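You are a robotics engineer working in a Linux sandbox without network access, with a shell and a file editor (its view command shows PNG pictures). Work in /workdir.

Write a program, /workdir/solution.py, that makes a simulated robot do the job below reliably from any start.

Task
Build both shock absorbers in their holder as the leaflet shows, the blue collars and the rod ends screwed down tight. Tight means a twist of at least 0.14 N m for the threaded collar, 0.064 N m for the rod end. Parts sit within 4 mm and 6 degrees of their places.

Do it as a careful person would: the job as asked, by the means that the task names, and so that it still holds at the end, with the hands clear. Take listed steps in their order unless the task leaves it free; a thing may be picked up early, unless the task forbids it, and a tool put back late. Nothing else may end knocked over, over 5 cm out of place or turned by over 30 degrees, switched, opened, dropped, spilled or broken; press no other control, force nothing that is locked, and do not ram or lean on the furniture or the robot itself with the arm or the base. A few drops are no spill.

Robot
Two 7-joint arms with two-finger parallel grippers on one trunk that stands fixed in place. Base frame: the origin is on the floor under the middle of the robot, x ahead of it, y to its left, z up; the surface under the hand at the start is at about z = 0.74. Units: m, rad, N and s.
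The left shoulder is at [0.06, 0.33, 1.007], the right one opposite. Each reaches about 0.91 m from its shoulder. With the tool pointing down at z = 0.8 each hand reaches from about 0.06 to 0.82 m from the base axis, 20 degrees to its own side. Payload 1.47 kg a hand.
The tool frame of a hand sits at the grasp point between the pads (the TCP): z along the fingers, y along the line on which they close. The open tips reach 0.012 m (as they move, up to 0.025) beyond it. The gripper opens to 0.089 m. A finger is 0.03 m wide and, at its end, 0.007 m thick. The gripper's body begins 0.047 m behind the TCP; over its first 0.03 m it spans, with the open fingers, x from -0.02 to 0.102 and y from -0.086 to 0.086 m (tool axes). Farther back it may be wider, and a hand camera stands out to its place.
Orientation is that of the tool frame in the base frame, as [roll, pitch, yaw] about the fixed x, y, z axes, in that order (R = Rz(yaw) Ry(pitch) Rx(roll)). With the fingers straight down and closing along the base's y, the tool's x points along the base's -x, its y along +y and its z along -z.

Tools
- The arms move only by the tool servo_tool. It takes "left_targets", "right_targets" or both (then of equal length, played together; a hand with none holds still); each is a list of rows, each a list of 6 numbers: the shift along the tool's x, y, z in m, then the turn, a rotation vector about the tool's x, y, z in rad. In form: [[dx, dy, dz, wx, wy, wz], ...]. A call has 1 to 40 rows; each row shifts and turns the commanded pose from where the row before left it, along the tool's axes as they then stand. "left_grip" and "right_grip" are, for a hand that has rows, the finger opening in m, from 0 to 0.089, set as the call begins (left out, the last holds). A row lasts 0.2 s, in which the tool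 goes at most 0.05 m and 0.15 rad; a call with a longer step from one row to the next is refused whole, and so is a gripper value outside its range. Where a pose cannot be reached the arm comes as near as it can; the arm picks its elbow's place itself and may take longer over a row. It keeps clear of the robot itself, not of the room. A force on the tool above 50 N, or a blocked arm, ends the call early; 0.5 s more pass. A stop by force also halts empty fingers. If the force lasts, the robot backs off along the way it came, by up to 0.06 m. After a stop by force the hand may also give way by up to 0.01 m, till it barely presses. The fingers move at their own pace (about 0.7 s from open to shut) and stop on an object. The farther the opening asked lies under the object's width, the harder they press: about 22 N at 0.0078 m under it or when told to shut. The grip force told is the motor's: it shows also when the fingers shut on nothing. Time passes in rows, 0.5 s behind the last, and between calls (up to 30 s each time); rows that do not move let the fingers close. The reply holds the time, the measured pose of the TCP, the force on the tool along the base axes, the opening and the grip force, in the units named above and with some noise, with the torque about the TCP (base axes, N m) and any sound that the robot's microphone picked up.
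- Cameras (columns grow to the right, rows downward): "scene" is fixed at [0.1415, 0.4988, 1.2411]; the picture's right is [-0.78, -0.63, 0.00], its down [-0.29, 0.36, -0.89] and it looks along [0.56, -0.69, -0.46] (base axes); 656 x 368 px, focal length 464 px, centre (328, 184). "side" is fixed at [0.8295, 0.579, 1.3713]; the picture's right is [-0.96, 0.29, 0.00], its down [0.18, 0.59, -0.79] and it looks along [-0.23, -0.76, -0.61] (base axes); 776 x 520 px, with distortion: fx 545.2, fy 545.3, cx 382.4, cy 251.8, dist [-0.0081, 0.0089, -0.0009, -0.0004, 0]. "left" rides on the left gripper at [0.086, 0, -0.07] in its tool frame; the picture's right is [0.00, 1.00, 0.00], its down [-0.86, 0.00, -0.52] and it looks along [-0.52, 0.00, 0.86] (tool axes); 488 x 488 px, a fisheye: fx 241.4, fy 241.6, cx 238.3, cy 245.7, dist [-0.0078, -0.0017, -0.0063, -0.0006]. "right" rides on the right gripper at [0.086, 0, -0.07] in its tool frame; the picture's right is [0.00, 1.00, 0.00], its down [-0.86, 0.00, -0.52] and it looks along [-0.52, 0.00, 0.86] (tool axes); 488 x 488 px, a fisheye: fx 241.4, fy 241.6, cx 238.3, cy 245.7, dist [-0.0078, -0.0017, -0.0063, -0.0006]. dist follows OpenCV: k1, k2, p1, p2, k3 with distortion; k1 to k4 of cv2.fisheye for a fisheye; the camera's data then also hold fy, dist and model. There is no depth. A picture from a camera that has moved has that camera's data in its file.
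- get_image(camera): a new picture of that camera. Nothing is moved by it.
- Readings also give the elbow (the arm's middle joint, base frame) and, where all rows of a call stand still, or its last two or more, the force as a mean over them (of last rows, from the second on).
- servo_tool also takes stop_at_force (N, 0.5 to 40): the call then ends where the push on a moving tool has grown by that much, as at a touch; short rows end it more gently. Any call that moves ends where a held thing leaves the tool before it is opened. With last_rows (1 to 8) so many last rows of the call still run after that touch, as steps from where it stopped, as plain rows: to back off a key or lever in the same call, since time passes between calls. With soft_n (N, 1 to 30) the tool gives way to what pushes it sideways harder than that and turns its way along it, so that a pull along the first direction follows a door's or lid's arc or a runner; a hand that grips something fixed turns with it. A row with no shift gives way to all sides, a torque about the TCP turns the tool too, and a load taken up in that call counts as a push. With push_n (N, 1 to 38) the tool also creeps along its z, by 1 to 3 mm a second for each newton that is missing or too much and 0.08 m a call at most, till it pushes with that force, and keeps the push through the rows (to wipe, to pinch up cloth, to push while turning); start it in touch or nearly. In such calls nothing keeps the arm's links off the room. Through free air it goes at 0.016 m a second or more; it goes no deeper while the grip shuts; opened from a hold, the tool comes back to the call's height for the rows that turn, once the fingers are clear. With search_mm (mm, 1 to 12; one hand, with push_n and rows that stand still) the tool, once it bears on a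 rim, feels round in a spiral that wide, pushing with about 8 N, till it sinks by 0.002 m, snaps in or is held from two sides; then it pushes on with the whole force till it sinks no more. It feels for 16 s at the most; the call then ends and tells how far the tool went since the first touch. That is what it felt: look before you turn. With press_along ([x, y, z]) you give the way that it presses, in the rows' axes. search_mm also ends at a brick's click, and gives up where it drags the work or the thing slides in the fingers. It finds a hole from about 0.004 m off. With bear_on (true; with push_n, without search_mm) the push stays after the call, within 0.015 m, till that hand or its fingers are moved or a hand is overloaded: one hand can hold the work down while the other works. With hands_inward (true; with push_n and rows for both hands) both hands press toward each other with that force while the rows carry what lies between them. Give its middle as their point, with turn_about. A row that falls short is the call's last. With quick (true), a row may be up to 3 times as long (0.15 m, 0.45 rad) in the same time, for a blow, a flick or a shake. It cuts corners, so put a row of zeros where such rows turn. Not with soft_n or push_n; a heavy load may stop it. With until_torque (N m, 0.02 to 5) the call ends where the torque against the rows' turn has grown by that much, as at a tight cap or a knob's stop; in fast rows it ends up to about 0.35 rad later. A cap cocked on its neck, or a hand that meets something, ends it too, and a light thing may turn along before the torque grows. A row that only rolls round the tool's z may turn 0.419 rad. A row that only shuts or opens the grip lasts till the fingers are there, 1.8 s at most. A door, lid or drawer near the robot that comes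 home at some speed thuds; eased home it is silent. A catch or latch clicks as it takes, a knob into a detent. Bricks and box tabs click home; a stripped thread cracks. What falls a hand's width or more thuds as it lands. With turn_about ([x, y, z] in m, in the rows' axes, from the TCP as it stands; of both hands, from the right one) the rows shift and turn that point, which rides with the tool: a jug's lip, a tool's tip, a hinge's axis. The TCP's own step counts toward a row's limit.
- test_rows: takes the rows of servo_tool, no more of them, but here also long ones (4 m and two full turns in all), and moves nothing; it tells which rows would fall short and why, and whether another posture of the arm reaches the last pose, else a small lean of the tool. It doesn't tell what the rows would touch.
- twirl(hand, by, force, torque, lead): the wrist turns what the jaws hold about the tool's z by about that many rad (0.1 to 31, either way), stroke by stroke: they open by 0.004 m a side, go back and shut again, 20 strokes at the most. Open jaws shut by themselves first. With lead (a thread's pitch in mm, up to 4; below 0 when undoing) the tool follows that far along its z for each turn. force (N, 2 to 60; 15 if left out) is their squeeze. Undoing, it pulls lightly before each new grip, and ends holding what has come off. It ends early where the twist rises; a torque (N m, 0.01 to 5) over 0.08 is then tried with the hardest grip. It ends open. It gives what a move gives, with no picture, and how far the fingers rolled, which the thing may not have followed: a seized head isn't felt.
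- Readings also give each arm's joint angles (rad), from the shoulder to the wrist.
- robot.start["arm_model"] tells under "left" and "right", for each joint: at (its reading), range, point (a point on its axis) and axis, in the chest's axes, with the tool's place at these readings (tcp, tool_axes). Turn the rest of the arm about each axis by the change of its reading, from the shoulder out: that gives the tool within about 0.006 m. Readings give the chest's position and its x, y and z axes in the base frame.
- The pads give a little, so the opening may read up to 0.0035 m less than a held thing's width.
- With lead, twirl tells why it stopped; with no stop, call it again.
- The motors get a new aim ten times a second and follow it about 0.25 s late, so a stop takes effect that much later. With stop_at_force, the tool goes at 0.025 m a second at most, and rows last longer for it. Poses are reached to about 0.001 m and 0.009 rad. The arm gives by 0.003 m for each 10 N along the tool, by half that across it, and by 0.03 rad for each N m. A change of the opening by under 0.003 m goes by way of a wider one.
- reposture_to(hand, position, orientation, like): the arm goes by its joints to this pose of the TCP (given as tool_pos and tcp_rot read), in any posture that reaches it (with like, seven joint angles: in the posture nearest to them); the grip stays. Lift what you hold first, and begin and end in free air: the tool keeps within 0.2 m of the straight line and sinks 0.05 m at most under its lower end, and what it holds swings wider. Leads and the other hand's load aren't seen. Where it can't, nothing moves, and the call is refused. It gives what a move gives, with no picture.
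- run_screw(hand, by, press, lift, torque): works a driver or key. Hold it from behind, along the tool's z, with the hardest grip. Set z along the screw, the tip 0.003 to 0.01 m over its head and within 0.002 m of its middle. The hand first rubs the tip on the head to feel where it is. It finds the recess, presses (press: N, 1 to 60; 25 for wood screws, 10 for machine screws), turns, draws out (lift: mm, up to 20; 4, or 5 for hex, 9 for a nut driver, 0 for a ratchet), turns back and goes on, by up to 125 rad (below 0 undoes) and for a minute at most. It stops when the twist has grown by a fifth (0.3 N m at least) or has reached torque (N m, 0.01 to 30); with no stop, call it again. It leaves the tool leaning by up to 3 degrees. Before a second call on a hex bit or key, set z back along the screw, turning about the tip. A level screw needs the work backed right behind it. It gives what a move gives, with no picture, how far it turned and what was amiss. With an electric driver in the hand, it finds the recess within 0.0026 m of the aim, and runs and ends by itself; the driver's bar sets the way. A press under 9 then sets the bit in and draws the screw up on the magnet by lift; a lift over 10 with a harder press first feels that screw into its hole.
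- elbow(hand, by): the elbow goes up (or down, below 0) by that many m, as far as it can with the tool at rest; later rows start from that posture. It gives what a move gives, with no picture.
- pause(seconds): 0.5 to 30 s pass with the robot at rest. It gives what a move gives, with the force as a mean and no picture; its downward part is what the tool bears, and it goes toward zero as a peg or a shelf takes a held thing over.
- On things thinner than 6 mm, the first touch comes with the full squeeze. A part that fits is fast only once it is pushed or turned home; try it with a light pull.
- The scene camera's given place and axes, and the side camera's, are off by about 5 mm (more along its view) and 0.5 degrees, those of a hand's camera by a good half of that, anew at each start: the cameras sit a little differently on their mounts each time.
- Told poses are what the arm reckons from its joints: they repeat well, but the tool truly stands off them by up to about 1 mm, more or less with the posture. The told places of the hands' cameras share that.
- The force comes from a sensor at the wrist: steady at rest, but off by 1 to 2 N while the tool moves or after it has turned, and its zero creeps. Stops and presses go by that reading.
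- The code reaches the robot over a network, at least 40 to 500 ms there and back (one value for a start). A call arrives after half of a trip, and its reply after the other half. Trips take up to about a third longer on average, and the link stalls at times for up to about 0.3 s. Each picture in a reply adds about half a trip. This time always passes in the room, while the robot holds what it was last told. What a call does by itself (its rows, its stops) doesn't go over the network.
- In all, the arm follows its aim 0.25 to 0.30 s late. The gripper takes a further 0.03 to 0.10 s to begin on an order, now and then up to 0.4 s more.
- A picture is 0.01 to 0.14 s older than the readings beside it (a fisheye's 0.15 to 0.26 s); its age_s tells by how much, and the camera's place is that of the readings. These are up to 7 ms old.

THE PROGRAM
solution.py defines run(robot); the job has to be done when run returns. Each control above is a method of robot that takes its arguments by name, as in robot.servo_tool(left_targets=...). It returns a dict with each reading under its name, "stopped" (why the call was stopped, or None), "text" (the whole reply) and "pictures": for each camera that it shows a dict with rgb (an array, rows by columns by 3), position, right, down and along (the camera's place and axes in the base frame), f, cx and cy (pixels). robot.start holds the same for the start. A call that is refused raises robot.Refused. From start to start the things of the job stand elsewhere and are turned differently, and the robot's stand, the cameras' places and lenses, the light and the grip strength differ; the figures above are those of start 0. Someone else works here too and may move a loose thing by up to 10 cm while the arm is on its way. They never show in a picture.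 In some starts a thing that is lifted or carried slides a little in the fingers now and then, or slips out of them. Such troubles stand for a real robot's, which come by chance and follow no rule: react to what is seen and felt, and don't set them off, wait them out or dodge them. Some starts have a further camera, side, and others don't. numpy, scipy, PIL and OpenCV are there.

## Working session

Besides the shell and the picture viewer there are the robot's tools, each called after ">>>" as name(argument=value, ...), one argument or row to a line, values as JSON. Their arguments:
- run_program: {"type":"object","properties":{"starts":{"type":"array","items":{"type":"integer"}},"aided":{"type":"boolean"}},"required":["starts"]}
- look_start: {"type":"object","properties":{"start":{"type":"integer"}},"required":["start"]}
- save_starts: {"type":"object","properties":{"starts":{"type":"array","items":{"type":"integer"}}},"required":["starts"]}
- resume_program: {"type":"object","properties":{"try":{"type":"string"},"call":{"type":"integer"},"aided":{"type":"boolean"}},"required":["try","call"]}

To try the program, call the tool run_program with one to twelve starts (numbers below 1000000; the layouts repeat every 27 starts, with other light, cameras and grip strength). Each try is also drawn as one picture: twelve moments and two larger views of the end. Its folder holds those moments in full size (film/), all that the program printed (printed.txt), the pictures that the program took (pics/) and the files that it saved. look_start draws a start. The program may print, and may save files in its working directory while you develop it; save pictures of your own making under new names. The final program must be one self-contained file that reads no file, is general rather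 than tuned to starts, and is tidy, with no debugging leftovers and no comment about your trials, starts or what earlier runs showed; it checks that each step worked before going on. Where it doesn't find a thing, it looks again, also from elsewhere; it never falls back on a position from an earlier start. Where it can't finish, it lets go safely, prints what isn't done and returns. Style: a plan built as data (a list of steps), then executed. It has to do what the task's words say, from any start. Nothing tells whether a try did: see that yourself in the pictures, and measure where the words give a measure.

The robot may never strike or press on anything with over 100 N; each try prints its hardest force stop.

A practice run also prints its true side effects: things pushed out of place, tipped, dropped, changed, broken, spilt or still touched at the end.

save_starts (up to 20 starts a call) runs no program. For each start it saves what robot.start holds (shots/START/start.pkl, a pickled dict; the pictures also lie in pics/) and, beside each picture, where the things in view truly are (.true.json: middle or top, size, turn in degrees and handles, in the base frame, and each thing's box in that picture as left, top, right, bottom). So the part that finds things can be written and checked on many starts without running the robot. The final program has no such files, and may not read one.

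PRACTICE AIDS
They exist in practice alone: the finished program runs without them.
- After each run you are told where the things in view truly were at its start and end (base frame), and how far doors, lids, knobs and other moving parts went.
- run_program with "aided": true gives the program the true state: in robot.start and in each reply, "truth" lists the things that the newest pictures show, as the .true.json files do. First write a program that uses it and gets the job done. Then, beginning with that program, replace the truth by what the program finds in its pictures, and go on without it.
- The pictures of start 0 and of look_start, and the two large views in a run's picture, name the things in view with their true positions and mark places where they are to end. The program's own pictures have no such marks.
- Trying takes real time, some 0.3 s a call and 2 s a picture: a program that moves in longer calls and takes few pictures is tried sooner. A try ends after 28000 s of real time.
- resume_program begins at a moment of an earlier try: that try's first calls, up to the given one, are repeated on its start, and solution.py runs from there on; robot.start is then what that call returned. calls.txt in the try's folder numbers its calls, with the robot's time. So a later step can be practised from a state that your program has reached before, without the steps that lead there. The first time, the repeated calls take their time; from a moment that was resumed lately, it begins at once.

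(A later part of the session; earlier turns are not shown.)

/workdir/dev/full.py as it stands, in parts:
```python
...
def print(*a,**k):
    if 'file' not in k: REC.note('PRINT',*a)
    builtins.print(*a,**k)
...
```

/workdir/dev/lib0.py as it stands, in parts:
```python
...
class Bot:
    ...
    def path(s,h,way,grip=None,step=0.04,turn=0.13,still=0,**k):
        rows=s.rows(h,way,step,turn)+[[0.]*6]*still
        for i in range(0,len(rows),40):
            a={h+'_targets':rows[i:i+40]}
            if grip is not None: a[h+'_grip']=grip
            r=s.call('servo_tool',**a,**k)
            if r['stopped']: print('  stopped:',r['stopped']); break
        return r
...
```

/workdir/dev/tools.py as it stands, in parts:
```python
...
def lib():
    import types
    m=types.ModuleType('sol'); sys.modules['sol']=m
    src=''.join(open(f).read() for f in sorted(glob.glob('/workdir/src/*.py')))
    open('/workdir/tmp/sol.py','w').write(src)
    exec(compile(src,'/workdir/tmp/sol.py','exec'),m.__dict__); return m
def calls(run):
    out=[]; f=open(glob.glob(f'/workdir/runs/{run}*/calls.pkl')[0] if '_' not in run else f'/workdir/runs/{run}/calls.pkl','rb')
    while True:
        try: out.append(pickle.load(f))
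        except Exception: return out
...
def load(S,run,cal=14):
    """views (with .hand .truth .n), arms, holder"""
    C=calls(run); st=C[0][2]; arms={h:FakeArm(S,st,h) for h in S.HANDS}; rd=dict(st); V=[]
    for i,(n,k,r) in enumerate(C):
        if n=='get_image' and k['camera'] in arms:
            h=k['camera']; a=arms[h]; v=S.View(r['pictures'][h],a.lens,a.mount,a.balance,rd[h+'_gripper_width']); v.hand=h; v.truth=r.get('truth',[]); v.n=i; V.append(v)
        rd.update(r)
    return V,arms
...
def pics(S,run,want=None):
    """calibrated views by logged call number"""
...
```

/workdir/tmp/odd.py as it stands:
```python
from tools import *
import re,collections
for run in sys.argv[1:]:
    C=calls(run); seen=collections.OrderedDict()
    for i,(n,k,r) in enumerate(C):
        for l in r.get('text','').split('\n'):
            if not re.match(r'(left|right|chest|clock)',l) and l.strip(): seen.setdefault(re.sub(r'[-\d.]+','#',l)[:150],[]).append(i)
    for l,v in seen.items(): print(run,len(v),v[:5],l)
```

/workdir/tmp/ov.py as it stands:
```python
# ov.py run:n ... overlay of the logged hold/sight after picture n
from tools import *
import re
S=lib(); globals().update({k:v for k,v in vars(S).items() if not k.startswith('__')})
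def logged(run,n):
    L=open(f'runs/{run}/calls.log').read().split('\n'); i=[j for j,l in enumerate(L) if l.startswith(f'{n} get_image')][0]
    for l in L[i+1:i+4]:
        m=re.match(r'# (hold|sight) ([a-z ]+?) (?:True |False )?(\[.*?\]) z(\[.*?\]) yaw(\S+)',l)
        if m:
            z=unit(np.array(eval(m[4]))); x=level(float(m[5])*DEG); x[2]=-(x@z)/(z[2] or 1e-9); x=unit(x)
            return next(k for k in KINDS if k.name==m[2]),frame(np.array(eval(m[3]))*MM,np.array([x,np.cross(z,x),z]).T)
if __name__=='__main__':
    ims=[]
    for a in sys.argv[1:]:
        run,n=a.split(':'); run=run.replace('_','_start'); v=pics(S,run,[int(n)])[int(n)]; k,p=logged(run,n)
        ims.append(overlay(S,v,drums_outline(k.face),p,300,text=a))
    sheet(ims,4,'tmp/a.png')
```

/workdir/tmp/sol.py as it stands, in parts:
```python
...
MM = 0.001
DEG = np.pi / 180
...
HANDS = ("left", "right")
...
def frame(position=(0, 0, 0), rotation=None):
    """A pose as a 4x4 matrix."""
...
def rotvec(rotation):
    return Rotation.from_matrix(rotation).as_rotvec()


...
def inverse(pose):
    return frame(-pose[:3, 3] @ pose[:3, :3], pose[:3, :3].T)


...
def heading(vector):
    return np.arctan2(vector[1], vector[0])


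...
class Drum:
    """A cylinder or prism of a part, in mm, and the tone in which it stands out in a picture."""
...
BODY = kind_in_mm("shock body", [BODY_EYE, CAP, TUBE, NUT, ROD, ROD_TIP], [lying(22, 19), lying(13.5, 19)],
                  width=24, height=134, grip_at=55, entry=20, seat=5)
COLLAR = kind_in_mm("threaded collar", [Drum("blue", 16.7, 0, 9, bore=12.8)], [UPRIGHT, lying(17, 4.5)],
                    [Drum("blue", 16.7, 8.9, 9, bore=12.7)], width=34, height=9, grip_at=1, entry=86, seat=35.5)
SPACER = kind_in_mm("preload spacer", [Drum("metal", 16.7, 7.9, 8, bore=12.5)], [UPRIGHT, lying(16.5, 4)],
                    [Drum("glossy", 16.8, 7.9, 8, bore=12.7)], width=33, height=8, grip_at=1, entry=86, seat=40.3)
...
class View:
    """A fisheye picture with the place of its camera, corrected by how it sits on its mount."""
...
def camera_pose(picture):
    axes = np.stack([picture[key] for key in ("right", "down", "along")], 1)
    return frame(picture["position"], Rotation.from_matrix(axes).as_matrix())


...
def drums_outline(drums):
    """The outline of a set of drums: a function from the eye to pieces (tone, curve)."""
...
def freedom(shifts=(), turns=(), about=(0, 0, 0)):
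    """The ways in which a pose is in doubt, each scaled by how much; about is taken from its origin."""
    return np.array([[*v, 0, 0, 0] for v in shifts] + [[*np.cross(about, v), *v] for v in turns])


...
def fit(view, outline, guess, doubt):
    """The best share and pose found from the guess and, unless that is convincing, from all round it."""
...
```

View /workdir/tmp/a.png

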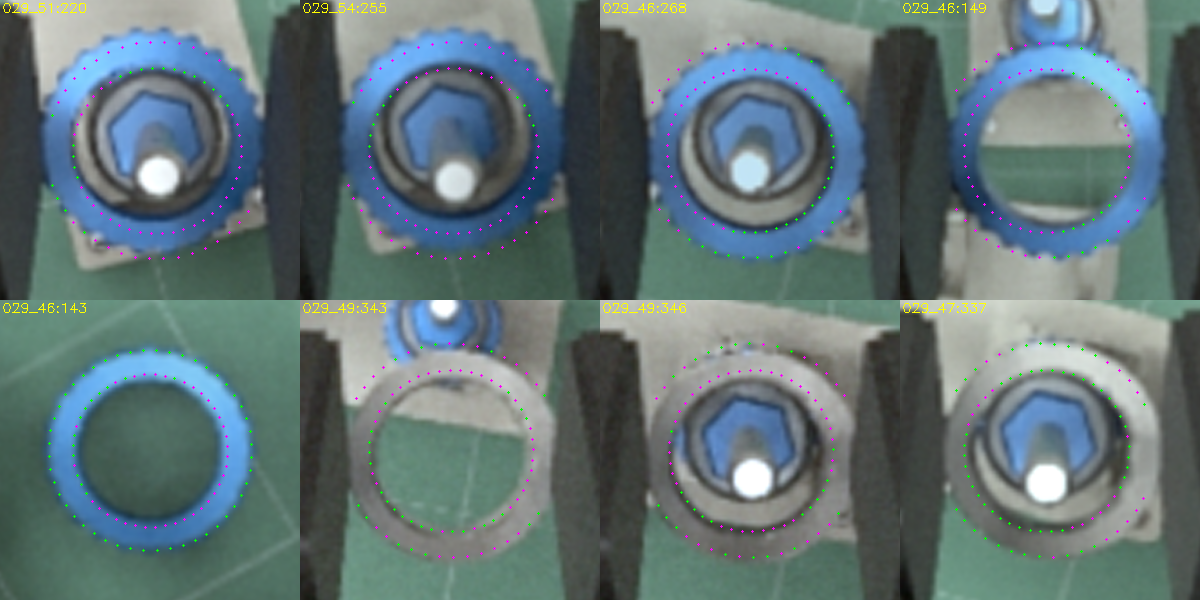

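```bash
cd /workdir && cat > tmp/col2.py <<'E'
import sys; sys.path.insert(0,'tmp')
from ov import *
import os
out=[]
for run in sorted(os.listdir('runs')):
    if run[:3] not in sys.argv[1:]: continue
    C=calls(run)
    for n,v in pics(S,run).items():
        kp=logged(run,n)
        if kp and kp[0] is not BODY:
            r=C[n-1][2]; h=v.hand; P=frame(r[h+'_tool_pos'],Rotation.from_euler('xyz',r[h+'_tcp_rot']).as_matrix()); z=kp[1][2,3]
            out.append((run,n,kp[0].name,'table' if z<.76 else 'low' if z<.86 else 'high',v.args,kp[1] if z<.76 else v.tool@inverse(P)@kp[1],(v.tool-P)[:3,3]/MM,rotvec(v.tool[:3,:3]@P[:3,:3].T)/DEG,v.truth))
pickle.dump(out,open('tmp/close.pkl','wb'))
for w in('table','low','high'):
    D=np.array([np.r_[o[6],o[7]] for o in out if o[3]==w]); print(w,len(D),D.mean(0).round(2),D.std(0).round(2),np.abs(D).max(0).round(2))
print([(o[6].round(1),o[7].round(1)) for o in out if (o[0][-2:],o[1]) in (('51',220),('54',255))], [k for k in C[n][2]])
E
./py tmp/col2.py 028 029
```

```text
table 183 [ 0.09  0.1  -0.03  0.01  0.01  0.  ] [0.67 0.59 0.36 0.08 0.07 0.06] [1.75 1.72 1.06 0.23 0.31 0.16]
low 43 [-0.28  0.37 -0.04  0.03  0.01  0.01] [0.36 0.57 0.31 0.09 0.08 0.06] [1.13 1.59 0.68 0.22 0.18 0.16]
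high 128 [-0.15  0.14 -0.04  0.02  0.02  0.  ] [0.51 0.63 0.45 0.09 0.08 0.08] [1.97 1.99 1.61 0.35 0.38 0.4 ]
[(array([-0.1,  1.6,  0.5]), array([ 0.1,  0. , -0.1])), (array([ 0.5,  1.5, -0.1]), array([0. , 0.2, 0.1]))] ['stopped', 'text', 'taken', 'truth', 'pictures']
```

```bash
cd /workdir && cat > tmp/v.py <<'E'
from tools import *
S=lib(); globals().update({k:v for k,v in vars(S).items() if not k.startswith('__')})
np.set_printoptions(suppress=True,linewidth=170,precision=2)
for run in ('029_start51','029_start54','029_start47'):
  C=calls(run)
  for h in HANDS:
    rows=[];A=[];b=[];rd={}
    for i,(n,k,r) in enumerate(C):
        if n=='get_image' and k['camera']==h:
            P=frame(rd[h+'_tool_pos'],Rotation.from_euler('xyz',rd[h+'_tcp_rot']).as_matrix()); c=camera_pose(r['pictures'][h]); L=inverse(P)@c
            rows.append((i,C[i-1][0][:5],round(heading(P[:3,0])/DEG),L[:3,3]/MM)); A.append(np.c_[P[:3,:3],np.eye(3)]); b.append((c-P)[:3,3]/MM)
    A=np.vstack(A); b=np.hstack(b); x=np.linalg.lstsq(A,b,rcond=None)[0]; print(run,h,x,(A@x-b).std(), np.std([r[3] for r in rows],0))
  if run.endswith('51'):
    for r in rows[:24]: print(*r)
    print(C[220][2]['text'][:300],C[220][2]['taken'])
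E
./py tmp/v.py
```

```text
Traceback (most recent call last):
  File "/workdir/tmp/v.py", line 10, in <module>
    P=frame(rd[h+'_tool_pos'],Rotation.from_euler('xyz',rd[h+'_tcp_rot']).as_matrix()); c=camera_pose(r['pictures'][h]); L=inverse(P)@c
            ~~^^^^^^^^^^^^^^^
KeyError: 'left_tool_pos'
```

```bash
cd /workdir && sed -i 's/^        if n==.get_image. and k\[.camera.\]==h:/        rd.update(r)\n&/' tmp/v.py && ./py tmp/v.py
```

```text
029_start51 left [ 86.14   0.01 -69.84  -0.14   0.26  -0.15] 0.283641228490904 [0.38 0.3  0.26]
029_start51 right [ 86.25  -0.02 -69.96   0.25   0.37   0.56] 0.22995056821256102 [0.33 0.4  0.27]
6 repos 0 [ 86.56  -0.05 -70.48]
8 repos 70 [ 87.38  -0.06 -70.56]
10 repos -40 [ 86.25  -0.56 -70.52]
12 repos 0 [ 86.54  -0.5  -70.48]
14 repos 30 [ 86.96   0.06 -70.36]
16 repos 110 [ 86.8    0.04 -70.36]
18 repos -50 [ 86.21  -0.41 -70.45]
20 repos 80 [ 86.82  -0.   -70.31]
39 servo 64 [ 87.12   0.23 -70.24]
52 servo 7 [ 86.92  -0.19 -70.47]
58 repos 51 [ 86.83   0.28 -69.78]
95 servo 21 [ 87.08  -1.12 -69.86]
105 servo -30 [ 86.1   -0.7  -69.65]
211 servo -45 [ 86.59  -0.39 -70.1 ]
217 repos 75 [ 86.69   0.29 -69.99]
220 servo 75 [ 87.19   0.   -70.22]
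318 servo 120 [ 86.7    0.66 -70.52]
324 repos 75 [ 86.62   0.25 -69.94]
327 servo 75 [ 86.56  -0.03 -70.25]
385 servo -135 [ 86.3    0.19 -70.53]
392 repos 75 [ 87.28   0.09 -70.24]
395 servo 75 [ 86.87  -0.05 -70.32]
484 servo 90 [ 86.84   0.49 -70.63]
491 servo 122 [ 86.53   0.36 -70.6 ]
taken 
029_start54 left [ 86.5    0.08 -70.32   0.09   0.17  -0.58] 0.33444686163470866 [0.36 0.34 0.39]
029_start54 right [ 86.14   0.02 -69.91   0.64   0.01   0.78] 0.25088515259964567 [0.38 0.37 0.34]
029_start47 left [ 86.32  -0.03 -69.93  -0.02  -0.28  -0.3 ] 0.20847652948793427 [0.26 0.25 0.23]
029_start47 right [ 86.34   0.01 -70.14  -0.43  -0.26   0.54] 0.2687773946242716 [0.37 0.45 0.35]
```

```bash
cd /workdir && cat > tmp/v.py <<'E'
from tools import *
import os
S=lib(); globals().update({k:v for k,v in vars(S).items() if not k.startswith('__')})
np.set_printoptions(suppress=True,linewidth=170,precision=2)
for run in [r for r in sorted(os.listdir('runs')) if r[:3]=='029']:
  C=calls(run)
  for h in HANDS:
    rows=[];rd={}
    for i,(n,k,r) in enumerate(C):
        rd.update(r)
        if i==0 or n=='get_image' and k['camera']==h:
            P=frame(rd[h+'_tool_pos'],Rotation.from_euler('xyz',rd[h+'_tcp_rot']).as_matrix()); c=camera_pose(r['pictures'][h]); L=inverse(P)@c
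            rows.append(L[:3,3]/MM)
    print(run[-2:],h[0],rows[0],np.mean(rows[1:],0),end=' ')
  print()
print(C[0][2]['pictures'][h]['position'],C[0][2][h+'_tool_pos'],C[40][2].get('pictures'))
E
./py tmp/v.py
```

```text
43 l [ 86.73  -0.09 -69.69] [ 86.16   0.18 -69.75] 43 r [ 86.8    0.28 -70.6 ] [ 86.6   -0.22 -70.69] 
45 l [ 86.5   -0.22 -69.8 ] [ 86.04   0.04 -69.75] 45 r [ 86.5    0.31 -70.4 ] [ 86.55  -0.21 -70.6 ] 
46 l [ 86.7  -0.1 -69.8] [ 85.97  -0.08 -69.79] 46 r [ 85.98   0.72 -70.56] [ 86.8   -0.03 -70.46] 
47 l [ 86.14  -0.37 -69.83] [ 86.23   0.04 -69.61] 47 r [ 86.5   -0.04 -70.6 ] [ 86.43  -0.08 -70.66] 
49 l [ 86.53   0.15 -69.39] [ 85.98  -0.05 -69.86] 49 r [ 86.14   0.65 -70.83] [ 86.77  -0.38 -70.51] 
50 l [ 85.86  -0.28 -69.77] [ 86.2    0.01 -69.55] 50 r [ 86.5   -0.41 -70.7 ] [ 86.48  -0.15 -70.78] 
51 l [ 86.56   0.21 -69.67] [ 85.92   0.04 -69.84] 51 r [ 85.84   0.38 -70.63] [ 86.74  -0.05 -70.29] 
54 l [ 86.06   0.34 -69.57] [ 86.16  -0.07 -69.91] 54 r [ 85.56  -0.08 -71.07] [ 86.79   0.07 -70.52] 
[ 0.32 -0.31  1.06] [0.4035, -0.3084, 0.9895] {'right': {'position': array([ 0.77, -0.21,  0.97]), 'right': array([ 0.87, -0.5 , -0.  ]), 'down': array([-0.47, -0.81, -0.36]), 'along': array([ 0.18,  0.31, -0.93]), 'f': 241.4, 'cx': 238.3, 'cy': 245.7, 'fy': 241.6, 'dist': array([-0.01, -0.  , -0.01, -0.  ]), 'model': 'fisheye', 'age_s': 0.222, 'rgb': array([[[0, 0, 0],
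        [2, 2, 3],
        [1, 2, 2],
        ...,
        [2, 2, 1],
        [1, 1, 2],
        [0, 0, 0]],

       [[0, 1, 0],
        [0, 0, 0],
        [0, 0, 0],
        ...,
        [0, 0, 0],
        [0, 1, 1],
        [0, 0, 0]],

       [[0, 0, 0],
        [0, 0, 0],
        [0, 0, 0],
        ...,
        [0, 0, 0],
        [0, 0, 0],
        [0, 0, 1]],

       ...,

       [[0, 0, 0],
        [0, 1, 1],
        [0, 0, 1],
        ...,
        [1, 1, 2],
        [0, 0, 0],
        [0, 0, 0]],

       [[2, 2, 2],
        [0, 1, 2],
        [0, 0, 0],
        ...,
        [0, 1, 0],
        [0, 0, 0],
        [2, 2, 1]],

       [[0, 2, 2],
        [0, 1, 3],
        [0, 0, 1],
        ...,
        [0, 0, 0],
        [0, 0, 0],
        [2, 2, 3]]], shape=(488, 488, 3), dtype=uint8)}}
```

```bash
cd /workdir && cat > tmp/v.py <<'E'
from tools import *
import collections
S=lib(); globals().update({k:v for k,v in vars(S).items() if not k.startswith('__')})
np.set_printoptions(suppress=True,linewidth=170,precision=2)
D=pickle.load(open('tmp/close.pkl','rb')); name=['threaded collar','preload spacer'][int(sys.argv[1])]
M={'threaded collar':{'now':COLLAR.face,'b12':[Drum("blue",16.8,8.9,9,bore=12.1)],'full':[Drum("blue",16.8,0,9,bore=12.8)],'g12.7':[Drum("glossy",16.8,8.9,9,bore=12.7)],'g12.3':[Drum("glossy",16.8,8.9,9,bore=12.3)],'out':[Drum("blue",16.8,8.9,9)],'out17':[Drum("blue",17.0,8.9,9)],'gout':[Drum("glossy",16.8,8.9,9)]},
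'preload spacer':{'now':SPACER.face,'12.4':[Drum("glossy",16.7,7.9,8,bore=12.4)],'13':[Drum("glossy",16.7,7.9,8,bore=13)],'16.5':[Drum("glossy",16.5,7.9,8,bore=12.7)],'out':[Drum("glossy",16.7,7.9,8)]}}[name]
R=collections.defaultdict(list)
for run,n,k,w,args,p,_,_,T in D:
    if k!=name: continue
    v=View(*args)
    for m,f in M.items():
        sh,q=fit(v,drums_outline(f),p,freedom([2*MM*X,2*MM*Y])); R[m,w].append([sh,(inverse(v.tool)@q)[1,3]/MM,*((q-p)[:2,3]/MM)])
for m in M: print(name[-6:],m,*[f'| {w} {np.mean(R[m,w],0)[0]:.2f} min {np.min(R[m,w],0)[0]:.2f} d{np.std(np.array(R[m,w])[:,2:]):.2f}' for w in('table','high','low')])
E
./py tmp/v.py 0 > tmp/o0 & ./py tmp/v.py 1; wait; cat tmp/o0
```

```text
spacer now | table 0.95 min 0.80 d0.03 | high 0.74 min 0.56 d0.36 | low 0.78 min 0.68 d0.13
spacer 12.4 | table 0.98 min 0.90 d0.13 | high 0.66 min 0.49 d0.42 | low 0.71 min 0.55 d0.21
spacer 13 | table 0.79 min 0.60 d0.12 | high 0.77 min 0.64 d0.33 | low 0.71 min 0.55 d0.17
spacer 16.5 | table 0.88 min 0.68 d0.11 | high 0.68 min 0.56 d0.38 | low 0.72 min 0.59 d0.21
spacer out | table 0.98 min 0.75 d0.11 | high 0.84 min 0.59 d0.30 | low 0.74 min 0.38 d0.99
collar now | table 0.80 min 0.54 d0.05 | high 0.71 min 0.45 d0.27 | low 0.61 min 0.50 d0.25
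collar b12 | table 1.00 min 1.00 d0.09 | high 0.93 min 0.79 d0.29 | low 0.96 min 0.90 d0.25
collar full | table 0.95 min 0.84 d0.31 | high 0.73 min 0.64 d0.36 | low 0.79 min 0.72 d0.36
collar g12.7 | table 0.82 min 0.55 d0.23 | high 0.70 min 0.54 d0.32 | low 0.68 min 0.52 d0.24
collar g12.3 | table 0.97 min 0.85 d0.13 | high 0.92 min 0.74 d0.26 | low 0.85 min 0.79 d0.24
collar out | table 1.00 min 1.00 d0.06 | high 0.87 min 0.53 d0.29 | low 0.91 min 0.68 d0.23
collar out17 | table 0.92 min 0.60 d0.14 | high 0.70 min 0.42 d0.36 | low 0.74 min 0.47 d0.31
collar gout | table 0.92 min 0.60 d0.16 | high 0.82 min 0.62 d0.32 | low 0.80 min 0.27 d1.03
```

```bash
cd /workdir && W=200 ./lg 029_start45 1 9; grep -A16 '^# holder' runs/029_start45/calls.log | sed 's/ z\[.*\] yaw/ /' | cut -c1-80 | tr '\n' ';'; echo; grep identify runs/029_start45/calls.log | awk '{print $NF}' | tr '\n' ' '; echo; ./py tmp/odd.py 029 | cut -c1-250
```

```text
# ===== look over the bench (after call 0)
1 repos l  p[379.6,360.0,1020.4] az0.3 l0.2 F[-0.4,0.0,0.0] w88.8/0.1
2 l n=1 grip=0.0 p[379.7,359.9,1020.3] az0.2 l0.2 F[-0.3,0.2,-0.3] w0.0/23.0
3 repos r  p[429.1,-230.5,1025.8] az121.4 l1.8 F[0.8,-0.4,-0.7] w88.8/0.1 stopped=stopped: the arm was blocked
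# PRINT look over the bench: the right arm was stopped: stopped: the arm was blocked
4 repos l  p[380.0,360.3,1020.0] az0.2 l0.2 F[-0.1,0.2,-0.3] w0.0/22.6 stops so far=1
5 l n=1 grip=0.0 p[380.0,360.3,1020.0] az0.2 l0.2 F[-0.1,0.2,-0.4] w0.0/23.1 stops so far=1
6 repos r  p[379.8,-360.1,1019.8] az0.1 l0.1 F[1.5,-0.8,-1.2] w88.8/0.0 stops so far=1
7 r n=1 grip=0.0 p[380.0,-360.0,1019.9] az0.2 l0.1 F[1.3,-0.5,-1.1] w0.0/22.5 stops so far=1
# holder [629.4, -58.9, 740.2] -3.0;# shock body [484.7, -154.7, 762.0] 0.0 0.79;# shock body [583.1, 118.1, 762.0] 0.0 0.78;# coil spring [838.3, 290.5, 740.0] 0.0 0.72;# coil spring [676.1, -131.6, 740.0] 0.0 0.69;# threaded collar [668.5, -261.7, 740.0] 0.0 0.69;# threaded collar [651.5, 212.9, 740.0] 0.0 0.59;# preload spacer [550.3, -60.8, 740.0] 0.0 0.63;# bump stop [452.0, 29.5, 740.0] 0.0 0.83;# bump stop [694.3, -177.6, 740.0] 0.0 0.81;# spring cup [469.8, -62.5, 740.0] 0.0 0.78;# spring cup [536.5, 141.4, 740.0] 0.0 0.77;# rod end [595.1, -276.3, 740.0] 151.5 0.76;# rod end [633.7, -63.3, 744.0] 63.0 0.74;# ===== make room (after call 38);39 t83.0 repos l  p[458.9,161.4,920.3] az-70.0 l19.9 F[0.0,0.0,-0.1] T[0.01,0.0,;40 get_image camera=left;
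0.48 0.22 0.13 0.44 0.20 0.22 0.35 0.27 0.19 0.42 0.25 0.29 0.44 0.19 0.18 0.41 0.30 0.20 0.35 0.25 0.07 0.42 0.18 0.23 0.36 0.24 0.17 0.48 0.27 0.19 0.35 0.24 0.18 0.43 0.24 0.19 0.56 0.27 0.19 
029 60 [7, 9, 11, 13, 15] taken
029 7 [47, 60, 136, 461, 495] stopped in row # (right hand): the force on the tool changed by as much as was asked; the commanded pose now lies on the row's line, as far along as t
029 15 [77, 107, 108, 155, 174] stopped in row # (left hand): the force on the tool changed by as much as was asked; the commanded pose now lies on the row's line, as far along as th
029 351 [198, 199, 200, 201, 202] stops so far: #, the hardest at # N
029 1 [198] stopped in row # (right hand): the force on the tool passed its limit at # N (the readings are from after the stop); the commanded pose is now the mea
029 4 [244, 248, 336, 340] stopped in row # (right hand): the torque grew by the amount asked; the commanded pose is now the measured one
029 12 [518, 520, 522, 524, 526] fingers rolled: #
029 12 [518, 520, 522, 524, 526] strokes: #
029 2 [528, 574] stopped: the twist at the wrist rose to the torque asked for
```

```bash
cd /workdir && T=1 W=150 ./st 029_start43 "stand the left body"; ./st 029_start50 "stand the right body" '^# (PRINT|hold|sight|ident)' | cut -c1-130; tr ';' '\n' < tmp/rand.txt | grep -v 'ok [0-9]*$' | uniq | cut -c1-160
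```

```text
# sight shock body True [649.4, -38.6, 762.0] z[0.997, 0.078, 0.0] yaw0.0 err[1.2, -0.4, 0.0] true yaw-85.0 tilt90
107 l n=10 saf=4 p[652.1,-38.6,773.0] az4.5 l16.0 F[0.0,-0.1,0.0] T[0.01,0.0,0.0] w40.8/0.1
# fit 0.62 moved [-0.2 -1.  -0.4] [ 1.2  1.  -0.5]
# hold shock body [459.8, 38.8, 919.7] z[0.675, -0.573, 0.465] yaw67.2 err[0.0, -3.6, -0.2] true yaw-165.0 tilt62
# fit 0.72 moved [ 0.8  0.1 -1.1] [-0.6 -0.1  0.8]
120 r n=6 saf=5 p[512.4,-15.4,957.3] az58.2 l71.0 F[0.5,-0.1,0.2] T[-0.03,0.02,0.08] w49.6/0.0
# fit 0.63 moved [-0.1  0.2 -0.6] [ 0.7 -0.1  0. ]
# hold shock body [630.1, -117.7, 783.7] z[-0.004, -0.015, 1.0] yaw-0.1 err[-1.2, 1.3, 2.7] true yaw89.0 tilt0
132 r n=16 saf=5 p[621.9,-111.6,832.9] az-30.1 l40.1 F[0.8,2.3,0.5] T[0.17,0.01,0.01] w24.0/28.3 STOP row 14
133 r n=8 saf=10 p[622.7,-111.9,833.0] az-30.1 l40.5 F[0.2,1.7,0.4] T[0.02,-0.05,-0.03] w24.0/28.2 STOP row 8
135 r n=16 saf=5 p[623.6,-112.0,833.0] az-30.1 l40.2 F[0.0,0.6,0.0] T[0.02,-0.02,0.0] w24.0/28.0 STOP row 14
136 r n=8 saf=10 p[623.8,-111.5,832.8] az-30.1 l40.3 F[0.2,0.5,-0.1] T[0.02,-0.07,0.02] w23.6/27.5 STOP row 8
138 r n=16 saf=5 p[621.9,-111.4,846.2] az-30.1 l40.2 F[-0.4,0.3,-0.7] T[-0.06,-0.11,0.0] w23.6/27.3 STOP row 8
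140 r n=16 saf=5 p[622.0,-114.0,846.2] az-30.0 l40.2 F[-0.1,0.1,0.1] T[-0.02,-0.02,0.0] w23.6/28.1 STOP row 8
142 r n=16 saf=5 p[623.7,-111.2,833.0] az-30.0 l40.3 F[-0.5,0.0,0.3] T[-0.06,-0.07,0.0] w23.6/27.5 STOP row 14
143 r n=8 saf=10 p[623.6,-111.1,832.9] az-30.0 l40.3 F[-0.1,-0.6,0.5] T[-0.04,-0.05,0.0] w23.6/28.4 STOP row 7
145 r n=16 saf=5 p[621.7,-111.6,846.3] az-30.0 l40.2 F[0.2,0.1,0.1] T[0.0,0.03,-0.01] w23.6/28.4 STOP row 8
147 r n=16 saf=5 p[623.7,-112.5,838.2] az-29.9 l40.2 F[-1.2,1.2,0.7] T[0.09,-0.01,0.03] w23.6/27.6 STOP row 12
# fit 0.86 moved [-2.2  1.  -1.3] [ 1.   1.5 -0. ]
# hold shock body [629.4, -118.0, 776.3] z[0.028, -0.02, 0.999] yaw-0.1 err[-0.7, 1.6, 0.3] true yaw87.0 tilt2
152 r n=16 saf=5 p[621.5,-111.0,832.1] az-30.2 l42.1 F[0.0,0.7,0.0] T[0.1,0.01,0.03] w23.6/28.2 STOP row 15
153 r n=8 saf=10 p[621.5,-111.0,832.1] az-30.2 l42.2 F[0.0,0.8,0.4] T[0.01,0.0,-0.02] w23.6/27.8 STOP row 7
# sight shock body True [529.1, -243.5, 762.0] z[0.972, 0.233, 0.0] yaw0.0 err[0.2, 0.2, 0.0] true yaw-77.0 tilt90
# PRINT stand the right body: the shock body has slipped out of the right hand
# identify shock body 0.68
# identify shock body 0.48
# identify shock body 0.48
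# sight shock body True [507.3, -260.4, 753.5] z[0.914, 0.407, 0.0] yaw0.0 err[-1.5, -1.2, -7.5] true yaw-62.0 tilt82
# hold shock body [459.6, 42.1, 920.6] z[0.372, 0.331, 0.867] yaw-82.7 err[-0.4, 0.2, -1.3] true yaw26.0 tilt30
# hold shock body [633.3, -101.9, 785.1] z[-0.047, -0.009, 0.999] yaw5.3 err[0.2, -0.5, 2.0] true yaw115.0 tilt2
# hold shock body [630.4, -102.0, 781.9] z[0.007, -0.002, 1.0] yaw9.6 err[-0.2, 0.9, -0.1] true yaw110.0 tilt1
# PRINT stand the right body: the body did not go into its socket
# PRINT stand the right body: the left hand has no clear way
# hold shock body [459.6, 39.8, 920.4] z[-0.323, 0.728, 0.605] yaw-54.1 err[-0.0, 0.6, -0.0] true yaw-94.0 tilt54
# hold shock body [459.1, 40.9, 918.3] z[0.352, 0.403, 0.845] yaw-81.7 err[-0.3, -0.1, -0.1] true yaw-107.0 tilt34
# hold shock body [630.5, -101.9, 784.8] z[-0.012, 0.006, 1.0] yaw4.2 err[-0.3, -0.5, -1.2] true yaw-24.0 tilt1
# hold shock body [631.1, -103.4, 781.4] z[0.003, -0.002, 1.0] yaw2.5 err[-0.7, 0.5, -1.6] true yaw-28.0 tilt1
# PRINT stand the right body: the body did not go into its socket
# hold shock body [459.5, 40.1, 920.1] z[-0.348, 0.471, 0.81] yaw-76.0 err[1.1, 0.6, -1.7] true yaw-158.0 tilt36
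# hold shock body [460.0, 40.3, 920.7] z[0.368, 0.385, 0.847] yaw-83.5 err[0.6, 0.1, -0.5] true yaw179.0 tilt34
# hold shock body [630.5, -102.1, 783.9] z[-0.014, -0.0, 1.0] yaw1.6 err[-0.5, -0.2, -2.1] true yaw-88.0 tilt0
 114 ok wall(np.float64(-0.084), 'look over the bench') 0
 118 ok wall(np.float64(-0.035), 'look over the bench') 1
 141 ok wall(np.float64(-0.084), 'look over the bench') 0
 168 ok wall(np.float64(-0.084), 'look over the bench') 1
 172 ok wall(np.float64(-0.035), 'look over the bench') 2
 
```

```bash
cd /workdir && for r in $(grep -l 'passed its limit' runs/02[789]*/calls.log); do R=$(echo $r | cut -d/ -f2); for n in $(grep -n 'passed its limit' $r | cut -d: -f1); do echo $R; T=1 W=170 ./lg $R $((n-2)) $((n+1)); done; done | head -40; grep -h 'passed its limit' runs/029*/calls.log | head -1 | cut -c150-; cat > tmp/v.py <<'E'
from tools import *
C=calls('029_start45'); print(C[0][2]['right_joint angles'],np.round(C[3][1]['like'],2),C[3][2]['right_joint angles'],C[3][2]['clock'],C[2][2]['clock'])
E
./py tmp/v.py
```

```text
027_start13
510 l n=3 p[631.6,-18.0,939.7] az68.6 l0.2 F[0.4,0.0,-1.6] T[0.01,0.06,-0.01] w12.9/21.0
511 repos l  p[510.8,-60.8,903.5] az-89.6 l0.6 F[0.9,0.2,2.8] T[-0.02,-0.09,0.0] w12.9/20.4
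512 l n=5 p[513.0,-66.6,892.2] az-89.9 l1.3 F[-0.5,0.7,1.7] T[0.14,0.13,0.0] w12.3/20.3 STOP row 3: the force on the tool passed its limit at 50 N (the readings are from 
# PRINT recovering: the left hand did not get there: stopped in row 3: the force on the tool passed its limit at 50 N (the readings are from after the stop)
027_start13
511 repos l  p[510.8,-60.8,903.5] az-89.6 l0.6 F[0.9,0.2,2.8] T[-0.02,-0.09,0.0] w12.9/20.4
512 l n=5 p[513.0,-66.6,892.2] az-89.9 l1.3 F[-0.5,0.7,1.7] T[0.14,0.13,0.0] w12.3/20.3 STOP row 3: the force on the tool passed its limit at 50 N (the readings are from 
# PRINT recovering: the left hand did not get there: stopped in row 3: the force on the tool passed its limit at 50 N (the readings are from after the stop)
513 repos l  p[380.0,360.5,1020.1] az-0.1 l0.1 F[0.1,-0.3,-1.4] T[0.06,0.02,-0.01] w12.3/21.0 stops so far=1, the hardest at 50 N
027_start13
552 r n=3 p[629.7,-18.0,939.7] az128.7 l0.1 F[-0.1,0.4,-0.2] T[-0.06,-0.01,0.0] w12.9/21.0 stops so far=1, the hardest at 50 N
553 repos r  p[379.7,-359.8,1019.8] az0.0 l0.2 F[-0.1,0.5,0.0] T[-0.08,-0.03,0.0] w12.9/21.0 stops so far=1, the hardest at 50 N
554 repos l  p[421.2,249.7,892.4] az102.1 l1.8 F[0.6,-0.9,2.0] T[0.07,0.11,0.02] w12.3/21.1 stopped=stopped: the force on the tool passed its limit at 70 N (the readings 
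# PRINT recovering: the left arm was stopped: stopped: the force on the tool passed its limit at 70 N (the readings are from after the stop)
027_start13
553 repos r  p[379.7,-359.8,1019.8] az0.0 l0.2 F[-0.1,0.5,0.0] T[-0.08,-0.03,0.0] w12.9/21.0 stops so far=1, the hardest at 50 N
554 repos l  p[421.2,249.7,892.4] az102.1 l1.8 F[0.6,-0.9,2.0] T[0.07,0.11,0.02] w12.3/21.1 stopped=stopped: the force on the tool passed its limit at 70 N (the readings 
# PRINT recovering: the left arm was stopped: stopped: the force on the tool passed its limit at 70 N (the readings are from after the stop)
# PRINT start the left rod end: no rod end was found
027_start14
198 r n=1 grip=0.041 p[628.8,-13.0,804.3] az-74.8 l40.2 F[0.0,-0.8,-0.2] T[0.05,0.01,0.05] w40.7/0.2
199 r n=12 p[624.7,-17.3,804.1] az-5.0 l40.3 F[0.0,-0.5,0.3] T[0.04,0.04,0.03] w40.7/0.1
200 r n=1 grip=0.0325 p[625.5,-17.2,805.3] az-5.2 l40.4 F[1.6,-0.2,1.9] T[0.01,-0.04,-0.01] w34.0/5.5 STOP row 1: the force on the tool passed its limit at 50 N (the read
201 r n=14 until_torque=0.168 grip=0.0 p[628.5,-12.5,803.1] az-74.9 l39.7 F[0.1,-0.3,0.4] T[0.0,-0.01,0.06] w34.0/27.9 stops so far=1, the hardest at 50 N
027_start14
572 l n=3 p[631.9,-16.5,939.4] az68.4 l0.0 F[-0.3,-0.4,-1.6] T[0.06,-0.04,0.0] w12.9/27.7 stops so far=1, the hardest at 50 N
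573 repos l  p[510.9,-18.7,904.0] az90.0 l0.8 F[0.9,-0.5,3.3] T[0.01,-0.11,0.03] w12.9/27.9 stops so far=1, the hardest at 50 N
574 l n=5 p[514.7,-24.3,893.9] az90.0 l1.8 F[-0.1,-0.9,-1.3] T[0.13,0.0,0.0] w12.6/27.7 STOP row 3: the force on the tool passed its limit at 50 N (the readings are from 
# PRINT recovering: the left hand did not get there: stopped in row 3: the force on the tool passed its limit at 50 N (the readings are from after the stop)
027_start14
573 repos l  p[510.9,-18.7,904.0] az90.0 l0.8 F[0.9,-0.5,3.3] T[0.01,-0.11,0.03] w12.9/27.9 stops so far=1, the hardest at 50 N
574 l n=5 p[514.7,-24.3,893.9] az90.0 l1.8 F[-0.1,-0.9,-1.3] T[0.13,0.0,0.0] w12.6/27.7 STOP row 3: the force on the tool passed its limit at 50 N (the readings are from 
# PRINT recovering: the left hand did not get there: stopped in row 3: the force on the tool passed its limit at 50 N (the readings are from after the stop)
575 repos l  p[471.0,-159.5,841.2] az-89.8 l0.2 F[-0.6,-0.2,-0.7] T[0.01,-0.1,-0.01] w8.1/27.6 stops so far=2, the hardest at 50 N
027_start15
235 r n=1 grip=0.041 p[625.2,-12.9,801.4] az-40.3 l40.0 F[0.2,-0.1,0.0] T[0.02,0.02,0.0] w40.6/0.0
236 r n=5 p[623.6,-16.7,801.1] az-5.1 l40.2 F[0.3,-0.2,0.2] T[0.02,0.06,0.01] w40.6/0.1
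237 r n=1 grip=0.0325 p[624.6,-16.7,802.8] az-5.2 l40.4 F[1.7,-0.5,2.4] T[-0.01,-0.03,0.0] w33.6/4.4 STOP row 1: the force on the tool passed its limit at 50 N (the readi
238 r n=3 grip=0.0 p[623.7,-16.0,800.8] az-8.9 l40.0 F[2.3,-1.0,2.2] T[-0.02,-0.12,0.0] w33.9/28.2 stops so far=1, the hardest at 50 N
and): the force on the tool passed its limit at 50 N (the readings are from after the stop); the commanded pose is now the measured one stops so far=1, the hardest at 50 N
[1.004, -0.255, -0.513, 2.103, -0.131, 1.264, -2.599] [-0.09 -0.54 -0.    2.38 -0.    1.3  -0.09] [0.531, -0.337, -0.248, 2.199, -0.051, 1.267, -1.808] 8.4 5.4
```

```bash
cd /workdir && for r in $(grep -l 'passed its limit' runs/029*/calls.log); do R=$(echo $r | cut -d/ -f2); for n in $(grep -n 'passed its limit' $r | cut -d: -f1); do echo $R; T=1 W=110 ./lg $R $((n-1)) $((n)); done; done; T=1 W=125 ./st 029_start43 "tighten the left collar" 'grip=0.0 |grip=0.0325' | sed 's/stops so.*//; s/until_torque=0.168//' | tail -32
```

```text
029_start43
227 r n=13 p[624.7,-114.3,801.7] az-14.8 l40.2 F[-0.2,0.0,-0.6] T[-0.02,-0.08,0.01] w40.8/0.2
228 r n=1 grip=0.0325 p[625.8,-115.6,802.4] az-14.9 l40.2 F[0.5,-0.5,0.0] T[0.03,-0.05,0.04] w34.0/4.9 STOP ro
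029_start45
255 r n=5 saf=5 p[623.0,-16.1,804.6] az-4.6 l39.8 F[0.6,0.2,0.0] T[-0.02,0.06,-0.02] w40.8/0.1 stops so far=1
256 r n=1 grip=0.0325 p[623.5,-16.9,805.5] az-4.9 l40.0 F[-0.6,0.9,1.2] T[0.05,0.07,-0.01] w34.1/3.0 STOP row 
029_start46
197 r n=12 p[621.9,-17.6,803.8] az-4.7 l39.9 F[0.4,0.1,0.0] T[-0.03,0.06,-0.03] w40.3/0.0
198 r n=1 grip=0.0325 p[623.1,-18.0,805.2] az-4.5 l39.8 F[0.7,1.6,0.9] T[0.06,-0.01,0.0] w33.6/3.2 STOP row 1:
204 r n=1 grip=0.0325 p[625.1,-115.0,803.3] az-15.0 l40.2 F[0.7,-0.8,1.4] T[-0.05,-0.01,0.01] w33.6/4.9
205 r n=3 grip=0.0 p[625.6,-114.8,803.2] az-19.1 l40.2 F[1.2,-1.5,0.7] T[-0.13,-0.05,0.0] w33.6/26.5
206 r n=3 grip=0.0 p[625.5,-114.4,803.2] az-21.3 l40.4 F[2.6,-0.2,-0.1] T[-0.08,-0.08,-0.01] w33.6/26.4
207 r n=3 grip=0.0 p[625.5,-114.3,803.3] az-24.2 l40.4 F[2.3,0.1,0.1] T[0.0,-0.1,0.03] w33.6/26.2
208 r n=3 grip=0.0 p[625.6,-113.9,803.3] az-26.5 l40.5 F[3.6,-0.8,0.2] T[-0.01,-0.06,0.02] w33.6/26.4
209 r n=3 grip=0.0 p[625.8,-113.8,803.4] az-29.2 l40.4 F[2.7,-0.6,0.2] T[-0.06,-0.15,0.03] w33.6/26.4
210 r n=3 grip=0.0 p[625.9,-113.5,803.4] az-31.6 l40.5 F[3.0,0.1,0.6] T[-0.03,-0.09,0.01] w33.6/27.1
211 r n=3 grip=0.0 p[626.1,-113.4,803.4] az-34.0 l40.4 F[2.5,-0.3,0.4] T[0.0,-0.14,0.05] w33.6/26.1
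212 r n=3 grip=0.0 p[626.3,-113.5,803.6] az-36.6 l40.3 F[3.0,-1.0,0.1] T[-0.03,-0.13,0.05] w33.6/26.0
213 r n=3 grip=0.0 p[626.7,-113.4,803.6] az-39.4 l40.0 F[3.0,-0.8,0.8] T[-0.06,-0.12,0.02] w33.6/26.4
216 r n=1 grip=0.0325 p[625.1,-115.0,803.3] az-15.0 l40.0 F[-0.1,-0.2,-0.3] T[0.02,-0.04,0.02] w34.4/6.5
217 r n=14  grip=0.0 p[631.5,-111.8,803.2] az-95.1 l40.1 F[1.9,-2.8,1.2] T[-0.02,-0.07,0.02] w34.0/25.5
220 r n=1 grip=0.0325 p[624.8,-114.5,802.4] az-15.2 l40.0 F[0.2,0.4,0.3] T[0.0,0.07,-0.03] w34.0/4.5
221 r n=15  grip=0.0 p[631.3,-111.2,802.9] az-95.2 l39.9 F[0.8,-3.0,1.5] T[-0.02,-0.14,0.1] w34.0/26.3
224 r n=1 grip=0.0325 p[624.7,-114.6,802.8] az-15.1 l40.2 F[-0.3,-0.1,-0.1] T[0.03,-0.06,0.05] w34.8/7.5
225 r n=15  grip=0.0 p[631.2,-111.3,802.9] az-95.3 l40.3 F[0.6,-2.7,3.5] T[-0.06,-0.07,0.08] w34.8/26.6
228 r n=1 grip=0.0325 p[625.8,-115.6,802.4] az-14.9 l40.2 F[0.5,-0.5,0.0] T[0.03,-0.05,0.04] w34.0/4.9 STOP row 1: the force 
229 r n=15  grip=0.0 p[631.1,-111.5,802.7] az-95.3 l39.9 F[2.8,-2.4,3.1] T[-0.05,-0.09,0.04] w34.0/27.5 sto
232 r n=1 grip=0.0325 p[624.6,-114.9,801.7] az-14.9 l40.3 F[0.4,0.7,0.4] T[-0.03,0.05,-0.06] w34.8/6.2 
233 r n=15  grip=0.0 p[630.9,-111.3,802.4] az-95.0 l40.1 F[1.6,-2.6,3.0] T[-0.05,-0.09,0.07] w34.4/25.8 sto
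236 r n=1 grip=0.0325 p[625.0,-114.8,801.8] az-15.1 l40.1 F[0.3,0.5,1.4] T[0.0,-0.01,-0.01] w34.8/4.8 
237 r n=15  grip=0.0 p[630.9,-111.6,802.3] az-95.3 l39.8 F[1.8,-2.2,3.8] T[0.0,-0.12,0.07] w34.8/26.8 stops
240 r n=1 grip=0.0325 p[624.8,-114.5,801.8] az-15.2 l40.3 F[0.0,0.2,0.3] T[-0.05,-0.01,-0.03] w33.6/2.9 
241 r n=15  grip=0.0 p[631.0,-111.8,801.9] az-95.3 l40.0 F[2.5,-2.3,1.7] T[-0.05,-0.09,0.07] w33.6/26.4 sto
244 r n=1 grip=0.0325 p[624.9,-114.5,801.5] az-15.1 l40.2 F[0.0,-0.8,0.3] T[0.0,0.04,0.02] w34.4/3.8 
245 r n=15  grip=0.0 p[629.6,-111.4,802.0] az-76.6 l39.8 F[1.5,-0.9,-0.4] T[-0.08,-0.07,0.02] w34.4/25.3 ST
248 r n=1 grip=0.0325 p[624.8,-114.7,801.7] az-14.8 l39.9 F[-0.3,0.6,0.3] T[-0.03,-0.07,-0.02] w34.0/4.3 
249 r n=15  grip=0.0 p[625.3,-114.1,802.3] az-25.8 l40.1 F[0.4,-0.6,0.3] T[0.01,0.02,0.19] w34.4/26.2 STOP 
252 r n=1 grip=0.0325 p[624.9,-114.6,801.1] az-15.2 l40.1 F[0.1,-0.1,0.6] T[0.05,0.1,0.02] w34.0/5.1 
253 r n=3 grip=0.0 p[625.2,-114.3,801.2] az-18.8 l40.1 F[-0.4,-0.5,0.3] T[0.04,0.04,0.12] w34.0/25.6 
254 r n=3 grip=0.0 p[625.4,-113.9,801.3] az-21.1 l40.2 F[0.0,-0.9,0.6] T[0.03,0.03,0.2] w33.6/25.9 
255 r n=3 grip=0.0 p[625.2,-113.8,801.5] az-23.8 l40.3 F[3.5,-0.1,0.1] T[0.08,-0.08,0.26] w34.0/25.5 
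```

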